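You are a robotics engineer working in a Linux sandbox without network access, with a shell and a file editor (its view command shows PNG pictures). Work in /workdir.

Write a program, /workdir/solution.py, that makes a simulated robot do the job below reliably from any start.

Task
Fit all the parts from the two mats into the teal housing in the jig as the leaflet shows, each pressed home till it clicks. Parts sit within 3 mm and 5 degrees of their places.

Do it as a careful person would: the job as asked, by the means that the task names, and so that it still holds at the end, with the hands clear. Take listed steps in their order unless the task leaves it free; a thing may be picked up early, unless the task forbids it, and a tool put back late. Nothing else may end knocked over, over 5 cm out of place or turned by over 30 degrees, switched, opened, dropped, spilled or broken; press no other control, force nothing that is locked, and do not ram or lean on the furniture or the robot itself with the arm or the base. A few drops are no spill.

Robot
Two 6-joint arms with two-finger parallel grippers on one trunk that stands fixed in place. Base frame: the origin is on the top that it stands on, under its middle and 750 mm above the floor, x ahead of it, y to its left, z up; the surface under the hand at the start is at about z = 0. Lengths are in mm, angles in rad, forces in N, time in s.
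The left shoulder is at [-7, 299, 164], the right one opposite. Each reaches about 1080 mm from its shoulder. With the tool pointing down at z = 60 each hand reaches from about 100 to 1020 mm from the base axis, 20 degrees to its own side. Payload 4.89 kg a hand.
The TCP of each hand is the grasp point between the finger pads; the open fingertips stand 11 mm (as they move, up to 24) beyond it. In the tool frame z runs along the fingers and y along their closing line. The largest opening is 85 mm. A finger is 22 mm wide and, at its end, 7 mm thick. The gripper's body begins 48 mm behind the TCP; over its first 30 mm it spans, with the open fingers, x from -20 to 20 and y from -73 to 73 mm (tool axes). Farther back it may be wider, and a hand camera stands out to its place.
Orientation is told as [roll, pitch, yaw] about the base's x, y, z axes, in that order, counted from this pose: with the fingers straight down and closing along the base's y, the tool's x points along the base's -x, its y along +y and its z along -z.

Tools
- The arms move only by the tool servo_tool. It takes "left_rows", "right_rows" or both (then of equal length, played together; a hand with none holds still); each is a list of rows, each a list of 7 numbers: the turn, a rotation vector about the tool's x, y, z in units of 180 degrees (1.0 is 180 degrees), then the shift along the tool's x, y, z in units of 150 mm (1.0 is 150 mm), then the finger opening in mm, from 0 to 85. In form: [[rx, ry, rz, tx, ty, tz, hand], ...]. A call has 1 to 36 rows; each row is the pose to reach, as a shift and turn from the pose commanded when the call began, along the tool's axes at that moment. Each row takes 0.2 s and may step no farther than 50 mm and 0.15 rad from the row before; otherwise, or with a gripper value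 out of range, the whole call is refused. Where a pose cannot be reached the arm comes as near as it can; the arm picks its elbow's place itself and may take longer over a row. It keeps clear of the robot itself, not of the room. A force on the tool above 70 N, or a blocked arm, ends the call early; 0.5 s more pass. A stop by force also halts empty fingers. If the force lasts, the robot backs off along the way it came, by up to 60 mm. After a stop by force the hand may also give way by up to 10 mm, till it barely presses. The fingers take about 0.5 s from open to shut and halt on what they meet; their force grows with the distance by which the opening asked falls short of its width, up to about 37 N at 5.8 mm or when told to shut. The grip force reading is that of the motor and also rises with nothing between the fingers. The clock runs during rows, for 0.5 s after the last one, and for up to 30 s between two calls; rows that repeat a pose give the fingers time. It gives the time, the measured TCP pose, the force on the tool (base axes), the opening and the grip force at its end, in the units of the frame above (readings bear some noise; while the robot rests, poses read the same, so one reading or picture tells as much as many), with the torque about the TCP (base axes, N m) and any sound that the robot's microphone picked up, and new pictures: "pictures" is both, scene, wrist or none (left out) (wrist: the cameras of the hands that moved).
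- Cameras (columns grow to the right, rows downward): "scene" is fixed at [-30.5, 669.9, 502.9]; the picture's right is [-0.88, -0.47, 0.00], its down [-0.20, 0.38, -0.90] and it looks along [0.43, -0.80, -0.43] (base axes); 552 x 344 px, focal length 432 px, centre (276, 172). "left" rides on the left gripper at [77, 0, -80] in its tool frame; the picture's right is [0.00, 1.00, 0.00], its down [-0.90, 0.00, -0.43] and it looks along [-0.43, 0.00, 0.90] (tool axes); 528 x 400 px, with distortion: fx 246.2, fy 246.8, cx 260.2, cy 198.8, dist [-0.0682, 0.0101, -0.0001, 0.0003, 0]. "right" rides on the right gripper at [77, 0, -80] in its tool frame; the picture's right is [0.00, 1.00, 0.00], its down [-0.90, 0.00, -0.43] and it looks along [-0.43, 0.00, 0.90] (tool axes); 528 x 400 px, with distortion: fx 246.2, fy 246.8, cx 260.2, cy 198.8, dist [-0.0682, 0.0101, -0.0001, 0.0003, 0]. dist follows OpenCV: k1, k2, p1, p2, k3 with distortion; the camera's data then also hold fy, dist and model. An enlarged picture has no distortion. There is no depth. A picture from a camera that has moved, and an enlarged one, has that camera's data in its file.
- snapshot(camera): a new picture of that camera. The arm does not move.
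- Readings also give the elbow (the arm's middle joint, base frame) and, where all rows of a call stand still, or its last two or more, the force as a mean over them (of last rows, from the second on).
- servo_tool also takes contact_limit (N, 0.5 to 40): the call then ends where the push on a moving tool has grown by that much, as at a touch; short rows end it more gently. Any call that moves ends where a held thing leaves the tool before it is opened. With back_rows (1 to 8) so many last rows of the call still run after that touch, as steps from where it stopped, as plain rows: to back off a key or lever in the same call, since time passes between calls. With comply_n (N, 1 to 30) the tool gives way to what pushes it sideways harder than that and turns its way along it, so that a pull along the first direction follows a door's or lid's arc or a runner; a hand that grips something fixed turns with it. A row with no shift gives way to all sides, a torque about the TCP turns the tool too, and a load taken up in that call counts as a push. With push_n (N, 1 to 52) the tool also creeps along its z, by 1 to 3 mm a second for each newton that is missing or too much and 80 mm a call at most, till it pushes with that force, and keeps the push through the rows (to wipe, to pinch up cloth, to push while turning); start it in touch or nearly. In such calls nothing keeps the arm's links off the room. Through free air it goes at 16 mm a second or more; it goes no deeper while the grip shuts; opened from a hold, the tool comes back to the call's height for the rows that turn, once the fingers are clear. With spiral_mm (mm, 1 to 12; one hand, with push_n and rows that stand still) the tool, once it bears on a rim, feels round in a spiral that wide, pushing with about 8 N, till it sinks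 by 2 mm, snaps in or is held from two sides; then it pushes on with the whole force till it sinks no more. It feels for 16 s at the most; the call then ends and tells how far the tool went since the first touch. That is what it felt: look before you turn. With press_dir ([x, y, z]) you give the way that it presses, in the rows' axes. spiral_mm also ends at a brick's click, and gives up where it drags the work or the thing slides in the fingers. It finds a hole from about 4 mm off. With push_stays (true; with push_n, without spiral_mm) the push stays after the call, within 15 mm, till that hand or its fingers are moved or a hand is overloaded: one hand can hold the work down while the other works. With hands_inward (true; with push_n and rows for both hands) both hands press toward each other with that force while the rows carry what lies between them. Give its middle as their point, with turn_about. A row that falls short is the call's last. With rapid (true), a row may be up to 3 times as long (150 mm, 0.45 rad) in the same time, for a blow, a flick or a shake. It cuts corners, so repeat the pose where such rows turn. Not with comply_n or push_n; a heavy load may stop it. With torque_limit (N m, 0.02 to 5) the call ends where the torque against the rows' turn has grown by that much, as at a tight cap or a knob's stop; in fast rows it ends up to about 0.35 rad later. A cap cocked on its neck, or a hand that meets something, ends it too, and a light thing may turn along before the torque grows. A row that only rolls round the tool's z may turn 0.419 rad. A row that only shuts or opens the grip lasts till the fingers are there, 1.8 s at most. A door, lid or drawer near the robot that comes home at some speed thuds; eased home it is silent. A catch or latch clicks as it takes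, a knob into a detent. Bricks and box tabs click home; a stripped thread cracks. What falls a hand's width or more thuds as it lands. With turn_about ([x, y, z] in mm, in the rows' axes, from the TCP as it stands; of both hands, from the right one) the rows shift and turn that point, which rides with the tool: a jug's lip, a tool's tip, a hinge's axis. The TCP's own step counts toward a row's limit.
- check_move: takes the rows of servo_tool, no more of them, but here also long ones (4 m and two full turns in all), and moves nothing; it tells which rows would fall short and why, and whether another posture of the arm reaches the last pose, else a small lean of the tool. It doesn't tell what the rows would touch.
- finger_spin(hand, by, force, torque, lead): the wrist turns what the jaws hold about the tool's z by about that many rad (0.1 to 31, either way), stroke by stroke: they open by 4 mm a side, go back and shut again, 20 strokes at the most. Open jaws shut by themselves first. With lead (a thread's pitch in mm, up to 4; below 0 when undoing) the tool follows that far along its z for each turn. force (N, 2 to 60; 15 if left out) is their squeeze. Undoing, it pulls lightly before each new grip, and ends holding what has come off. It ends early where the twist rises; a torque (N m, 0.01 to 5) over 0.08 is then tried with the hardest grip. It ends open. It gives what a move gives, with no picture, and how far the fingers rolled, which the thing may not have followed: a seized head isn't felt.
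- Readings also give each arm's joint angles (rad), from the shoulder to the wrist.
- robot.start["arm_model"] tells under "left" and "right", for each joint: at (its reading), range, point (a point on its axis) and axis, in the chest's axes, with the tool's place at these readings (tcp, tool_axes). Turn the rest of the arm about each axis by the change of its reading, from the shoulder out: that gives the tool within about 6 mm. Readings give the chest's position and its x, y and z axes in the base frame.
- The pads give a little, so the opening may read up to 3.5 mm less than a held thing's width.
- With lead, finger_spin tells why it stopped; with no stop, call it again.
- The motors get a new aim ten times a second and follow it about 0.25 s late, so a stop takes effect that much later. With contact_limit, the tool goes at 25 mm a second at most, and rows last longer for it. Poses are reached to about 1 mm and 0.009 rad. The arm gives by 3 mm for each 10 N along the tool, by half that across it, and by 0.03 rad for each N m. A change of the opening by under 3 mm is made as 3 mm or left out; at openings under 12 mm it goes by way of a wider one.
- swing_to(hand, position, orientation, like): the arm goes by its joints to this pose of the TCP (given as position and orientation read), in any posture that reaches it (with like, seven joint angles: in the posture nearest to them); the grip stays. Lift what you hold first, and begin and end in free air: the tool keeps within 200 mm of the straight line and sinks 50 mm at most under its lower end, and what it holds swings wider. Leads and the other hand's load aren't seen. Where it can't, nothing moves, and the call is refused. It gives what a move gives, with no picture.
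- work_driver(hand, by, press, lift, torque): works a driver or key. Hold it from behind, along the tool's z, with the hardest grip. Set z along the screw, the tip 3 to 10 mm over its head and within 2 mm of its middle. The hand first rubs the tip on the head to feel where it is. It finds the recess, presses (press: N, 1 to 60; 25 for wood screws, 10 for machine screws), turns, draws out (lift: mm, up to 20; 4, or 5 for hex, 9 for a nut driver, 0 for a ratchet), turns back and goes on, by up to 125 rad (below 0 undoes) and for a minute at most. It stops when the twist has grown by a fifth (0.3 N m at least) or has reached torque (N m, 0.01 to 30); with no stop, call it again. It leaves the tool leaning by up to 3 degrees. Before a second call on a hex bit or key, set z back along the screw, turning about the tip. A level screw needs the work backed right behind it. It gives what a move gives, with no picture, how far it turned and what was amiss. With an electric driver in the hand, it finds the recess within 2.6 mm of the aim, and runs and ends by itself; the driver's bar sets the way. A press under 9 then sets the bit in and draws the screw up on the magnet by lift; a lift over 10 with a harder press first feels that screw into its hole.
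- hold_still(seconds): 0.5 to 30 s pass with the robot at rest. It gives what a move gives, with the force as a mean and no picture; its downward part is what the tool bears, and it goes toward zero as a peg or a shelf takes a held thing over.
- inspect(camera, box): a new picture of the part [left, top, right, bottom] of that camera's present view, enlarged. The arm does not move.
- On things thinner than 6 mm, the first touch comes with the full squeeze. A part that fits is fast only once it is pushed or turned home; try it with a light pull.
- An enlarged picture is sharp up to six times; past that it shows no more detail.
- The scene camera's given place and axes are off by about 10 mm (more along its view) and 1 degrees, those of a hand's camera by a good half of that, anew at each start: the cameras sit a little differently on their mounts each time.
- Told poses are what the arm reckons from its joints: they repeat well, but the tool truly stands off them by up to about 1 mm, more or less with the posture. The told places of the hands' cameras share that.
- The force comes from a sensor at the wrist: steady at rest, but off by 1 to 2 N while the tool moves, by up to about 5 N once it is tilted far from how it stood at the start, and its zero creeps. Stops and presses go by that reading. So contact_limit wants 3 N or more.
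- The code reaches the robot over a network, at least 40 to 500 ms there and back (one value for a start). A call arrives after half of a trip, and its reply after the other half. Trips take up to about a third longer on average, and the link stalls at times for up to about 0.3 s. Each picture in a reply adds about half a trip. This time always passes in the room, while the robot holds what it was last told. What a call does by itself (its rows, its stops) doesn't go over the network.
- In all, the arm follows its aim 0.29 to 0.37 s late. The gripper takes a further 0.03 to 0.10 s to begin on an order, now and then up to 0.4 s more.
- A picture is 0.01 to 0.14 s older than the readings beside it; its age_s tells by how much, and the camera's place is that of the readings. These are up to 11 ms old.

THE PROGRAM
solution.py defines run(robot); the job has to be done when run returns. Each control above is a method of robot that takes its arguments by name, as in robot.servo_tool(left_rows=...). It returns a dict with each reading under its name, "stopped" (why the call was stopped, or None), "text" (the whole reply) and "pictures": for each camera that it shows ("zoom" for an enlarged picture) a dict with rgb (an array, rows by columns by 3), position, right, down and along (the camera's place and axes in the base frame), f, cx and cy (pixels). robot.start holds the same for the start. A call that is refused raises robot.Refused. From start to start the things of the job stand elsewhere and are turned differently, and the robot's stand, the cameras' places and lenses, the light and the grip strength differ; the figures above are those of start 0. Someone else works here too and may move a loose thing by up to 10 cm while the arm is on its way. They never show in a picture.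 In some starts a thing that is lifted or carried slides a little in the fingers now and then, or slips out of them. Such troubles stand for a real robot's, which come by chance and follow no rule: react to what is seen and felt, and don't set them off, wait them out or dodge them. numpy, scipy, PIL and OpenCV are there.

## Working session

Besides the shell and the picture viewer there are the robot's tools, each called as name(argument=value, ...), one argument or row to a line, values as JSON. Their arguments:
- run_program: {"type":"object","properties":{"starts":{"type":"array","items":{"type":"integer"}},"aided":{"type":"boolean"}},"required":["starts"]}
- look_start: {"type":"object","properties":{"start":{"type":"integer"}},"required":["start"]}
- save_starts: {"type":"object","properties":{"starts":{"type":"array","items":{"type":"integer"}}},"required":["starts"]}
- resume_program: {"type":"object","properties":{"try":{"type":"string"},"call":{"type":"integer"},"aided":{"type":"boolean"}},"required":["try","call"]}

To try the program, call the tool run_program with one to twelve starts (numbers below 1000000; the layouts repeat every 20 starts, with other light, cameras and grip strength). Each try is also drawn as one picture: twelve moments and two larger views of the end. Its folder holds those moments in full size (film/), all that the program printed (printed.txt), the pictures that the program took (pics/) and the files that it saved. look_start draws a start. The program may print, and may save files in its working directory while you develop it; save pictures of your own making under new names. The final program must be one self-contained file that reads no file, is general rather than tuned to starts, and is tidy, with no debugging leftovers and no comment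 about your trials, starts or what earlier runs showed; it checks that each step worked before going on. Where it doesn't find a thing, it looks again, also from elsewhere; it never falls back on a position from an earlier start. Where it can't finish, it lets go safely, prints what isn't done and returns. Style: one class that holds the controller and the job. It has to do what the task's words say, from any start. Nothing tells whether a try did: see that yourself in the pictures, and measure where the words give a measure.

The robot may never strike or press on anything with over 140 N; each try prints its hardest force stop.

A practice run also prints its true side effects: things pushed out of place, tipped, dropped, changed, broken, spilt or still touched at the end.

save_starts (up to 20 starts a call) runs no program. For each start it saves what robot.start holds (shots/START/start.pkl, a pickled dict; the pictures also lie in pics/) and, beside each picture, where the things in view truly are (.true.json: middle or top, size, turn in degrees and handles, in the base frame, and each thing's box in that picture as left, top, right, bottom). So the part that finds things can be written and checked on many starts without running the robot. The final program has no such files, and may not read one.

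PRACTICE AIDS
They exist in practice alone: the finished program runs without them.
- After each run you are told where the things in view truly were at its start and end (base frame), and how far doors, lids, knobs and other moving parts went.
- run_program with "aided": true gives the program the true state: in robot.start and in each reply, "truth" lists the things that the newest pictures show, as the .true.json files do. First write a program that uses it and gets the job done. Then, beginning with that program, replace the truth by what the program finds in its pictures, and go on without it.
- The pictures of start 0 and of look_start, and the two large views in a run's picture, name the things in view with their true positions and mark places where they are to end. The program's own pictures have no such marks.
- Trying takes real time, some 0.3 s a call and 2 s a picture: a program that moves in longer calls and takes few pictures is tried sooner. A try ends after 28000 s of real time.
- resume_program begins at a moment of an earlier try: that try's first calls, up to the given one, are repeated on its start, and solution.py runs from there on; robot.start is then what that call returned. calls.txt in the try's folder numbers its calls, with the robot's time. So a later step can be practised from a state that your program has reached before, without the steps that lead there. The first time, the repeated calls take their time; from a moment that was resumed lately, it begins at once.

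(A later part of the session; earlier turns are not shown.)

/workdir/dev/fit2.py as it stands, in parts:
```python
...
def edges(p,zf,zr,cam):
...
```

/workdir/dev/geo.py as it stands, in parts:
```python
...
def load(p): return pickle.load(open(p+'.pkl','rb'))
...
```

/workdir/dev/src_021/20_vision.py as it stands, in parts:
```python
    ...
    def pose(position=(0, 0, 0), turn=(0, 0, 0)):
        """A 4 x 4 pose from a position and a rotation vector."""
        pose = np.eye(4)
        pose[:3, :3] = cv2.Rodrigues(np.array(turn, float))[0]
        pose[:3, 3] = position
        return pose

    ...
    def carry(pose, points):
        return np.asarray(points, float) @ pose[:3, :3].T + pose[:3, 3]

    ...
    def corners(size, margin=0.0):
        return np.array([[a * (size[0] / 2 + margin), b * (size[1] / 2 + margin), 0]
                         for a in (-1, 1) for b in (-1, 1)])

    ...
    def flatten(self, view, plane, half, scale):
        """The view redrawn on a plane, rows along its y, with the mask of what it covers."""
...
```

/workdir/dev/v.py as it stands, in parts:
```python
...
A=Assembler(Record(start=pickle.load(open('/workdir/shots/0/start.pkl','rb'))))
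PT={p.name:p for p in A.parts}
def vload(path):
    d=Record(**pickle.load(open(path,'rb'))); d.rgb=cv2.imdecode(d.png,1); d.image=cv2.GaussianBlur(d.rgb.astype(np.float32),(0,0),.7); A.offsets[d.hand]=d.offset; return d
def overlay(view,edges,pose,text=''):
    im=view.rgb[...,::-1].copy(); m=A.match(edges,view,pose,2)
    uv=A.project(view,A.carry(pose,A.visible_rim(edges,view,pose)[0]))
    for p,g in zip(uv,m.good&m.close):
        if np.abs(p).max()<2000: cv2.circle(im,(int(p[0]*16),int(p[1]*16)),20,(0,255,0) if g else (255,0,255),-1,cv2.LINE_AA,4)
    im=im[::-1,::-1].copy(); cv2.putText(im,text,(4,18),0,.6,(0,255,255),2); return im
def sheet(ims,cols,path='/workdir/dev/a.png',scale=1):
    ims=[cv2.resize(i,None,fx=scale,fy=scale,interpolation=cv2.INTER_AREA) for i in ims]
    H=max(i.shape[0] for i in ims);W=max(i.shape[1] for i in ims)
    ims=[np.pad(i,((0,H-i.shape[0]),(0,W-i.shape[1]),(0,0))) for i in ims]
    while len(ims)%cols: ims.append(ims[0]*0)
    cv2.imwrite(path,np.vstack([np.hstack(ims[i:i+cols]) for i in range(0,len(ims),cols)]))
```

```bash
cd /workdir && cat dev/drops.py; python3 dev/drops.py 024 | cut -c1-200 | head -70
```

```text
import sys,glob,re
for run in sorted(glob.glob('/workdir/runs/%s*'%sys.argv[1])):
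    txt=open(run+'/log.txt').read()
    if 'DROP' not in txt: continue
    print('##',run[-14:])
    for blk in txt.split('== ')[1:]:
        name=re.match(r'[a-z\- ]+',blk).group().strip()
        ok='True' in (re.findall(r'RESULT.*',blk) or ['?'])[0]
        if ok and len(sys.argv)<3: continue
        out=[]
        for l in blk.split('DROP')[-1].split('\n')[1:]:
            w=l.replace('[',' ').replace(']',' ').split()
            if not w: continue
            if w[0]=='peaks': out.append('|P'+w[1][:4] if len(w)>1 else '|P')
            elif w[0]=='look': out.append('L%s'%w[3][1:] if float(w[3])<1 else 'L1'); out[-1]+=w[1] if len(out)<3 else ''
            elif w[0]=='again': out.append('A'+w[3][1:])
            elif w[0]=='support': out.append('z%.1f'%float(w[1]))
            elif w[0]=='short': out.append('s%.1f'%float(w[2]))
            elif w[0]=='grasp': out.append('w%s'%w[-1][:-3])
            elif w[0]=='grip': out.append('g%s/%s'%(w[1][:-1],w[2][:-3]))
            elif w[0]=='!' and 'left the' in l: out.append('LEFT')
            elif w[0] in('release','slid','press'): out.append(w[0][:3])
        print(' ',name,'OK' if ok else '',' '.join(out)[:230])
## ns/024_start11
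  charging board  |P0.61 L.99#33 A.39 |P0.62 L.95 A.38 |P0.63 L.97 A.41 |P0.62 L.96 A.39
  main camera  |P0.65 L.47#81 L.40 L.41 L.36 L.52
  earpiece  |P0.78 L.98#92 A.76 z2.8 w10 s13.7 |P0.79 L.97 A.71 z3.6 w18 s12.9 |P0.79 L.97 A.74 z3.6 w10 s13.4 |P0.77 L1 A.95 z2.6 w18 s13.2
  selfie camera  |P0.65
  card reader  |P0.78 L.89#208 A.85 z3.8 w17 s8.1 |P0.79 L.86 A.94 z3.7 w16 s7.8 |P0.79 L.91 A.94 z3.4 w17 s8.6 |P0.77 L.83 A.94 z3.7 w16 s7.7
  battery  |P0.65 L.94#234 A.53 |P0.71 L.98 A.51 |P0.72 L.97 A.52 |P0.71 L.99 A.53
  charging coil  |P0.81 L.99#260 A.82 z11.1 w44 s0.6 g40.8/3 |P0.80 L1 A.82 z11.3 w40 s-0.2 g37.3/2 |P0.80 L1 A.85 z11.2 w44 s1.0 g41.3/4 LEFT |P0.79 L1 A.82 z11.2 w40 s0.2 g35.6/2 LEFT
  link board  |P0.70 L.48#286 L.61 L.68 L.59 L.64 L.77 L.57 L.64 L.57
  short cover  |P0.86 L1#301 A.97 z5.9 w42 s6.9 |P0.87 L1 A.86 z6.2 w19 s2.0 g15.1/0 |P0.89 L1 A.00 z5.2 w42 s8.6 |P0.89 L1 A.96 z5.0 w19 s1.9 g14.9/0
  long cover  |P0.72 L.41#327 L.44
## ns/024_start12
  charging board  |P0.62 L.13#33
  earpiece  |P0.76 L.95#73 A.26 |P0.70 L.97 A.33 |P0.70 L.97 A.19 |P0.71 L.90 A.21
  selfie camera  |P0.64 L.40#99 L.37
  buzzer  |P0.60 L.43#120 L.46 L.50 L.43 L.69 L.44
  side key  |P0.74 L1#154 A.00 z3.8 w34 s8.8 |P0.74 L1 A.97 z3.6 w34 s8.8 |P0.74 L1 A.97 z3.7 w12 s9.6 |P0.75 L1 A.98 z3.6 w34 s8.7
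  shield can  |P0.78 L1#180 A.52 |P0.78 L1 A.05 |P0.79 L1 A.00 z3.6 w12 s3.0 |P0.78 L1 A.00 z3.0 w12 s3.1
  card reader  |P0.75 L.32#200 L.23 |P0.52 L.41 L.58 L.47 |P0.44 L.47 L.27 L.48 L.30 L.26 |P0.44 L.38 |P0.60 L.38 L.48 L.56 L.47 L.55 L.45 L.56 L.52 |P0.49 L.53 L.53 L.53 L.56 L.56 L.48 L.61 L.64 L.56
  link board  |P0.76 L.86#333 A.00 z-1.5 w9 s13.1 |P0.75 L.89 A.00 z-1.2 w9 s13.2 |P0.75 L.86 A.00 z-2.6 w9 s15.6 |P0.75 L.89 A.00 z-2.2 w9 s15.2
  long cover  |P0.84 L.72#382 L1 A.00 z6.5 w62 s8.0 |P0.85 L.72 L1 A.93 z7.6 w20 s5.6 |P0.84 L.72 L.99 A.00 z7.3 w62 s0.5 g58.4/3 |P0.65 L.42 L.33 L.95 A.97 z6.0 w20 s7.3
## ns/024_start14
  wide-angle camera  |P0.52 L.31#55 L.32 L.34 L.44
  selfie camera  |P0.66 L.85#89 A.69 z2.6 w11 s0.2 g5.9/0 |P0.64
  loudspeaker  |P0.83 L.28#135 |P0.56 L.44 L.57 L.47 L.40 L.44 L.44 |P0.57 L.54 L.51 L.65 L.54 L.44 L.46 L.62 L.54 |P0.54 L.61 L.53 L.37 L.62 L.60 L.44 L.32 |P0.63 L.65 L.51 L.47 L.60 L.47 L.74 L.72 L
  aerial  |P0.59 L1#264 A.21 |P0.54 L1 A.19 |P0.53 L1 A.22 |P0.55 L1 A.20
  side key  |P0.77 L1#290 A.94 z3.1 w34 s8.7 |P0.78 L1 A.96 z3.1 w34 s8.7 |P0.78 L1 A.00 z3.1 w12 s9.5 |P0.78 L1 A.95 z3.6 w34 s8.3
  link board  |P0.78 L.89#366 A.00 z-1.3 w9 s3.0 g4.5/0 |P0.78 L.89 A.00 z-1.1 w9 s3.3 g0.0/32 LEFT |P0.79 L.89 A.00 z-1.1 w9 s2.7 g2.5/0 |P0.78 L.89 A.00 z-1.3 w9 s3.1 g0.0/32 LEFT
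  short cover  |P0.91 L1#392 A.00 z2.5 w42 s1.5 g38.1/1 |P0.90 L1 A.00 z2.8 w19 s2.1 g14.3/0 |P0.91 L.99 A.00 z3.1 w42 s0.6 g38.9/5 LEFT |P0.90 L1 A.00 z3.5 w19 s2.0 g14.8/0
  long cover  |P0.81 L1#418 A.00 z3.4 w62 s0.4 g59.1/10 LEFT |P0.83 L1 A.93 z3.6 w20 s4.0 |P0.83 L1 A.99 z3.2 w62 s0.4 g59.1/11 LEFT |P0.83 L1 A.94 z3.0 w20 s2.1 g16.0/0
## ns/024_start17
  mainboard  |P0.45 L.98#50 A.56 |P0.49 L.98 A.55 |P0.50 L.99 A.47 |P0.50 L.98 A.53
  earpiece  |P0.60 L.41#98 L.45 L.50 L.52 L.52
  headphone socket  |P0.69 L.52#121 L.54 L.32 L.34 L.40 L.40
  side key  |P0.40 L.39#166
  shield can  |P0.75 L1#173 A.00 z3.0 w12 s1.2 g6.1/6 LEFT |P0.75 L1 A.61 z3.5 w12 s0.9 g12.0/16 rel L1 pre L1 sli pre L1 sli pre L1 sli pre L1 sli pre L1 sli pre L1 sli pre L1 sli pre L1 sli pre |P0.
  card reader  |P0.78 L.94#217 A.94 z11.5 w17 s0.4 g16.8/15 rel L.86 pre L.85 sli pre L.88 sli pre L.82 sli pre L.82 sli pre L.82 sli pre L.83 sli pre L.85 sli pre L.82 sli pre |P0.76 L.77 L.91 A.94 z
  battery  |P0.71 L.91#263 A.45 |P0.68 L.90 A.45 |P0.69 L.90 A.45 |P0.69 L.90 A.49
  charging coil  |P0.73 L.93#289 A.57 |P0.76 L.93 A.52 |P0.77 L.97 A.53 |P0.77 L.94 A.55
  link board  |P0.63 L.73#315 L.68 L.61 L.48 L.59 L.64 L.64 L.70 L.57 L.27
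  long cover  |P0.68 L1#348 A.80 z0.2 w62 s5.1 |P0.75 L.97 A.75 z1.0 w20 s1.7 g16.3/0 |P0.76 L.99 A.84 z0.2 w62 s4.8 |P0.74 L.97 A.76 z1.0 w20 s2.1 g16.8/0
## uns/024_start9
  wide-angle camera  |P0.54 L.33#61 L.38 L.36 L.41
  main camera  |P0.68 L.95#71 A.97 z0.1 w18 s4.1 |P0.70 L.90 A.62 z0.2 w18 s4.1 |P0.72 L.94 A.90 z0.6 w18 s4.0 |P0.72 L.94 A.53
  earpiece  |P0.82 L.98#97 A.95 z3.4 w10 s-0.2 g10.1/13 LEFT |P0.65 L.41 L.43 L.52 L.43 L.38
  selfie camera  |P0.62 L.45#114
  buzzer  |P0.54 L.52#133 L.44 L.54 L.61 L.63 L.63 L.33
  loudspeaker  |P0.87 L1#146 A.94 z0.1 w16 s3.0 |P0.87 L1 A.97 z0.8 w21 s7.8 |P0.86 L1 A.94 z0.4 w16 s2.8 |P0.86 L1 A.00 z-0.2 w21 s8.2
  aerial  |P0.67 L1#172 A.94 z3.2 w33 s0.2 g33.1/14 LEFT |P0.70 L1 A.99 z3.1 w33 s9.6 |P0.68 L1 A.98 z2.9 w33 s8.4 |P0.68 L1 A.81 z4.1 w12 s8.8
  shield can  |P0.66 L.64#209 L.57 L.30 L.43
  card reader  |P0.74 L.85#219 A.94 z0.1 w17 s3.3 |P0.74 L.82 A.92 z0.1 w16 s3.2 |P0.75 L.82 A.91 z0.3 w17 s3.0 |P0.73 L.79 A.92 z-0.4 w16 s3.5
  link board  |P0.65 L.57#268 L.52 L.68 L.64 L.45 L.59 L.61 L.46
  short cover  |P0.80 L1#282 A.00 z8.0 w42 s4.0 |P0.84 L.99 A.95 z7.8 w19 s0.5 g19.1/13 rel L.97 sli L.37 L.32 |P0.61 L.58 L.42 L.53 L.31 L.35 L.63 L.54
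  long cover  |P0.82 L1#311 A.89 z3.5 w62 s8.4 |P0.84 L.97 A.00 z3.1 w20 s9.8 |P0.84 L1 A.89 z3.5 w62 s8.3 |P0.83 L.97 A.00 z2.6 w20 s10.1
```

```bash
cd /workdir && cat > dev/multi.py <<'EOF'
# python3 dev/multi.py cols scale [raw] run:pic run:pic ...
exec(open('/workdir/dev/v.py').read())
cols=int(sys.argv[1]); sc=float(sys.argv[2]); ims=[]; raw='raw' in sys.argv
for a in sys.argv[3:]:
    if a=='raw': continue
    r,ns=a.split(':')
    run=sorted(glob.glob('/workdir/runs/%s'%r))[0]
    for n in ns.split(','):
        v=vload(f'{run}/v{int(n):03d}.pkl')
        ims.append(overlay(v,PT[v.part].edges[:1] if raw else PT[v.part].edges,v.pose,f'{r[-2:]}:{v.number} {v.part} {v.share:.2f}'))
sheet(ims,cols,scale=sc)
EOF
cat dev/v.py; python3 dev/multi.py 5 0.7 raw 024_start11:81,286,327 024_start12:33,99,120,200 024_start14:55,135 024_start17:98,121,166,315 024_start9:61,114,133,209,268 024_start12:73 024_start14:264
```

```text
import sys,pickle,time,json,glob,os
src=''.join(open(f).read() for f in sorted(glob.glob('/workdir/src/[0-9]*.py')))
exec(compile(src,'/workdir/solution.py','exec'))
np.set_printoptions(precision=2,suppress=True,linewidth=170)
A=Assembler(Record(start=pickle.load(open('/workdir/shots/0/start.pkl','rb'))))
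PT={p.name:p for p in A.parts}
def vload(path):
    d=Record(**pickle.load(open(path,'rb'))); d.rgb=cv2.imdecode(d.png,1); d.image=cv2.GaussianBlur(d.rgb.astype(np.float32),(0,0),.7); A.offsets[d.hand]=d.offset; return d
def overlay(view,edges,pose,text=''):
    im=view.rgb[...,::-1].copy(); m=A.match(edges,view,pose,2)
    uv=A.project(view,A.carry(pose,A.visible_rim(edges,view,pose)[0]))
    for p,g in zip(uv,m.good&m.close):
        if np.abs(p).max()<2000: cv2.circle(im,(int(p[0]*16),int(p[1]*16)),20,(0,255,0) if g else (255,0,255),-1,cv2.LINE_AA,4)
    im=im[::-1,::-1].copy(); cv2.putText(im,text,(4,18),0,.6,(0,255,255),2); return im
def sheet(ims,cols,path='/workdir/dev/a.png',scale=1):
    ims=[cv2.resize(i,None,fx=scale,fy=scale,interpolation=cv2.INTER_AREA) for i in ims]
    H=max(i.shape[0] for i in ims);W=max(i.shape[1] for i in ims)
    ims=[np.pad(i,((0,H-i.shape[0]),(0,W-i.shape[1]),(0,0))) for i in ims]
    while len(ims)%cols: ims.append(ims[0]*0)
    cv2.imwrite(path,np.vstack([np.hstack(ims[i:i+cols]) for i in range(0,len(ims),cols)]))
```

View /workdir/dev/a.png

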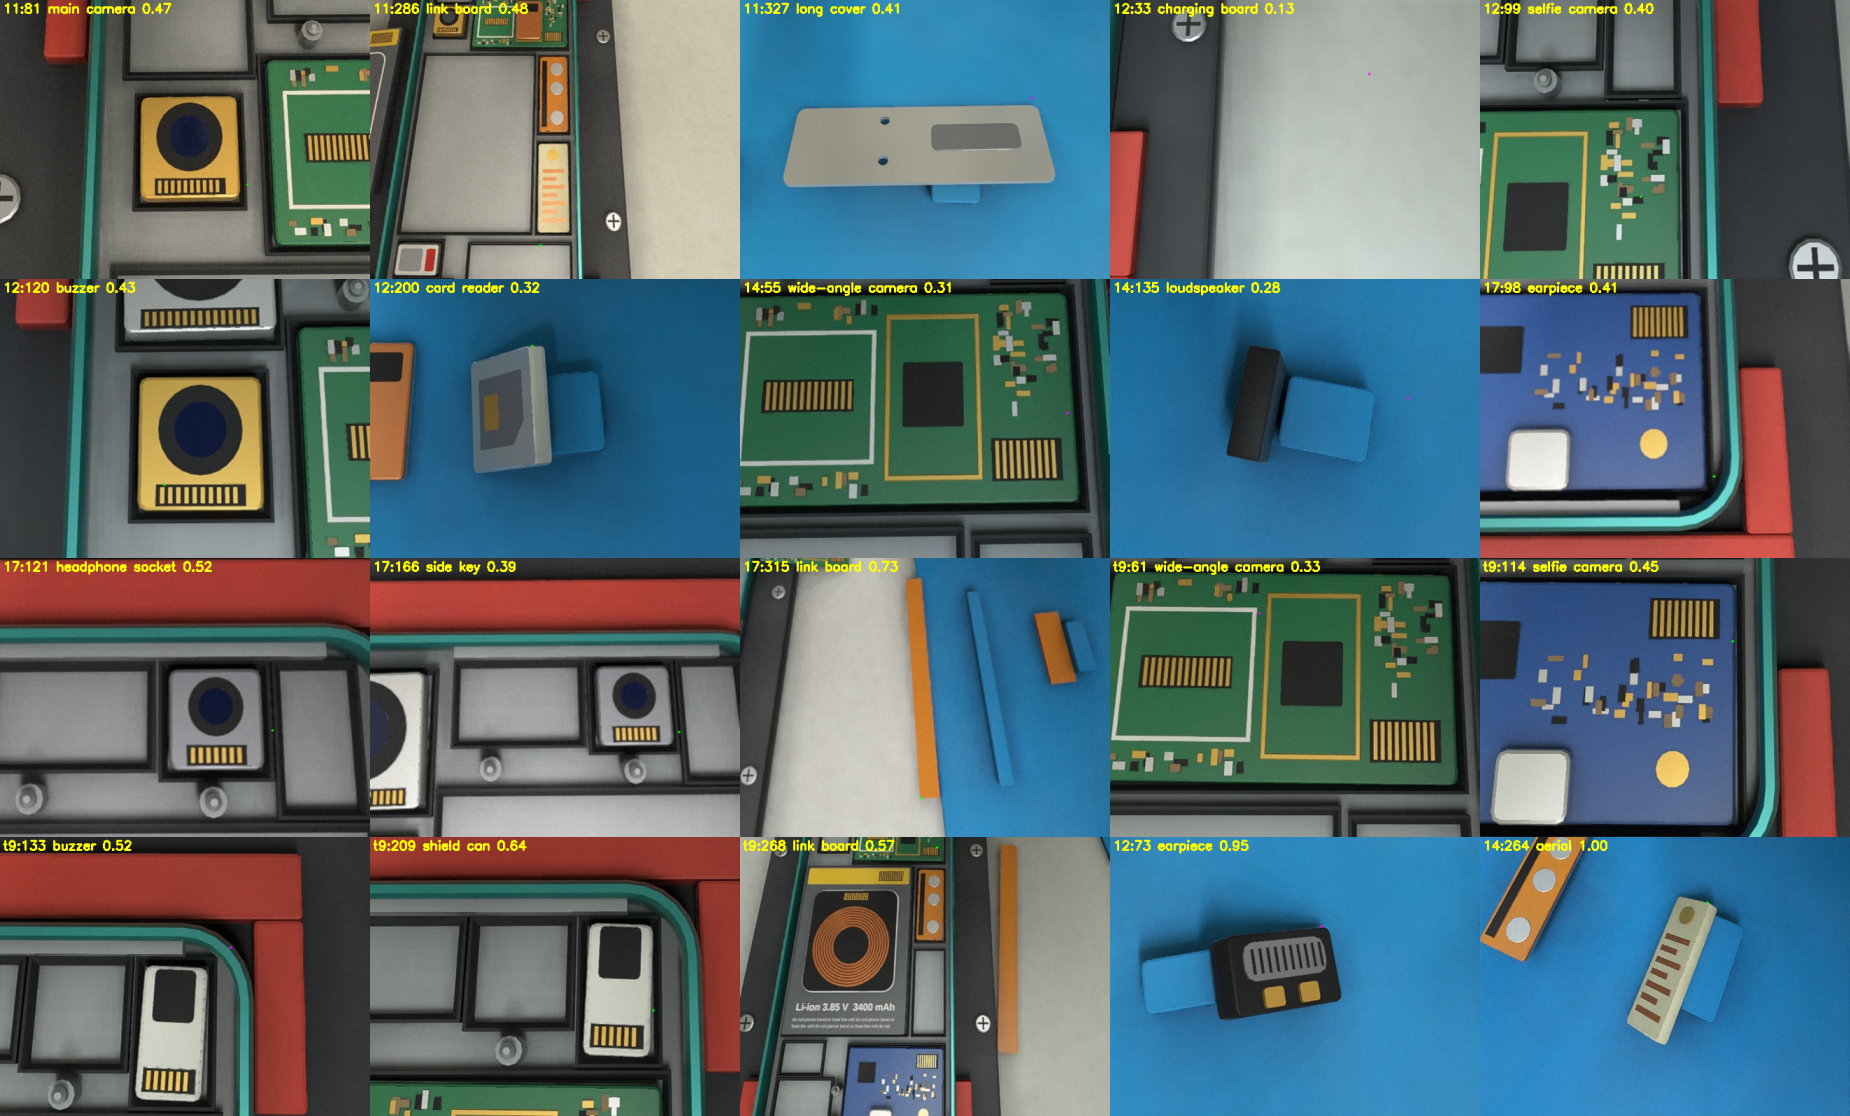

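```bash
cd /workdir && ls runs/031_start19/scan* runs/031_start20/scan* runs/023_start5/scan*; cat > /tmp/st.py <<'EOF'
exec(open('/workdir/dev/v.py').read())
ims=[]
for run,late in (('031_start20',-1),('023_start5',-1)):
    fs=sorted(glob.glob('/workdir/runs/%s/scan*.pkl'%run))
    vs=[pickle.load(open(f,'rb')) for f in fs]
    for v in vs: v.image=v.image.astype(np.float32)
    v=vs[late]; A.offsets[v.hand]=v.offset
    c=min(vs[:2],key=lambda u:np.linalg.norm(u.point-v.point))
    plane=A.pose((*c.point[:2],11))
    im=A.flatten(v,plane,480,3)[0][...,::-1].astype(np.uint8).copy()
    for f in sorted(glob.glob('/workdir/runs/%s/v*.pkl'%run)):
        d=pickle.load(open(f,'rb'))
        if d['tag']=='again':
            q=A.carry(np.linalg.inv(plane)@d['pose'],A.corners(PT[d['part']].size))[[0,1,3,2],:2]*3+480
            cv2.polylines(im,[np.int32(q*16)],True,(0,0,255),1,cv2.LINE_AA,4)
    ims.append(im)
sheet(ims,2)
EOF
python3 /tmp/st.py
```

```text
runs/023_start5/scan021.pkl
runs/023_start5/scan026.pkl
runs/023_start5/scan069.pkl
runs/023_start5/scan126.pkl
runs/023_start5/scan133.pkl
runs/031_start19/scan021.pkl
runs/031_start19/scan026.pkl
runs/031_start19/scan112.pkl
runs/031_start19/scan118.pkl
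runs/031_start19/scan124.pkl
runs/031_start19/scan130.pkl
runs/031_start19/scan136.pkl
runs/031_start20/scan021.pkl
runs/031_start20/scan026.pkl
runs/031_start20/scan114.pkl
```

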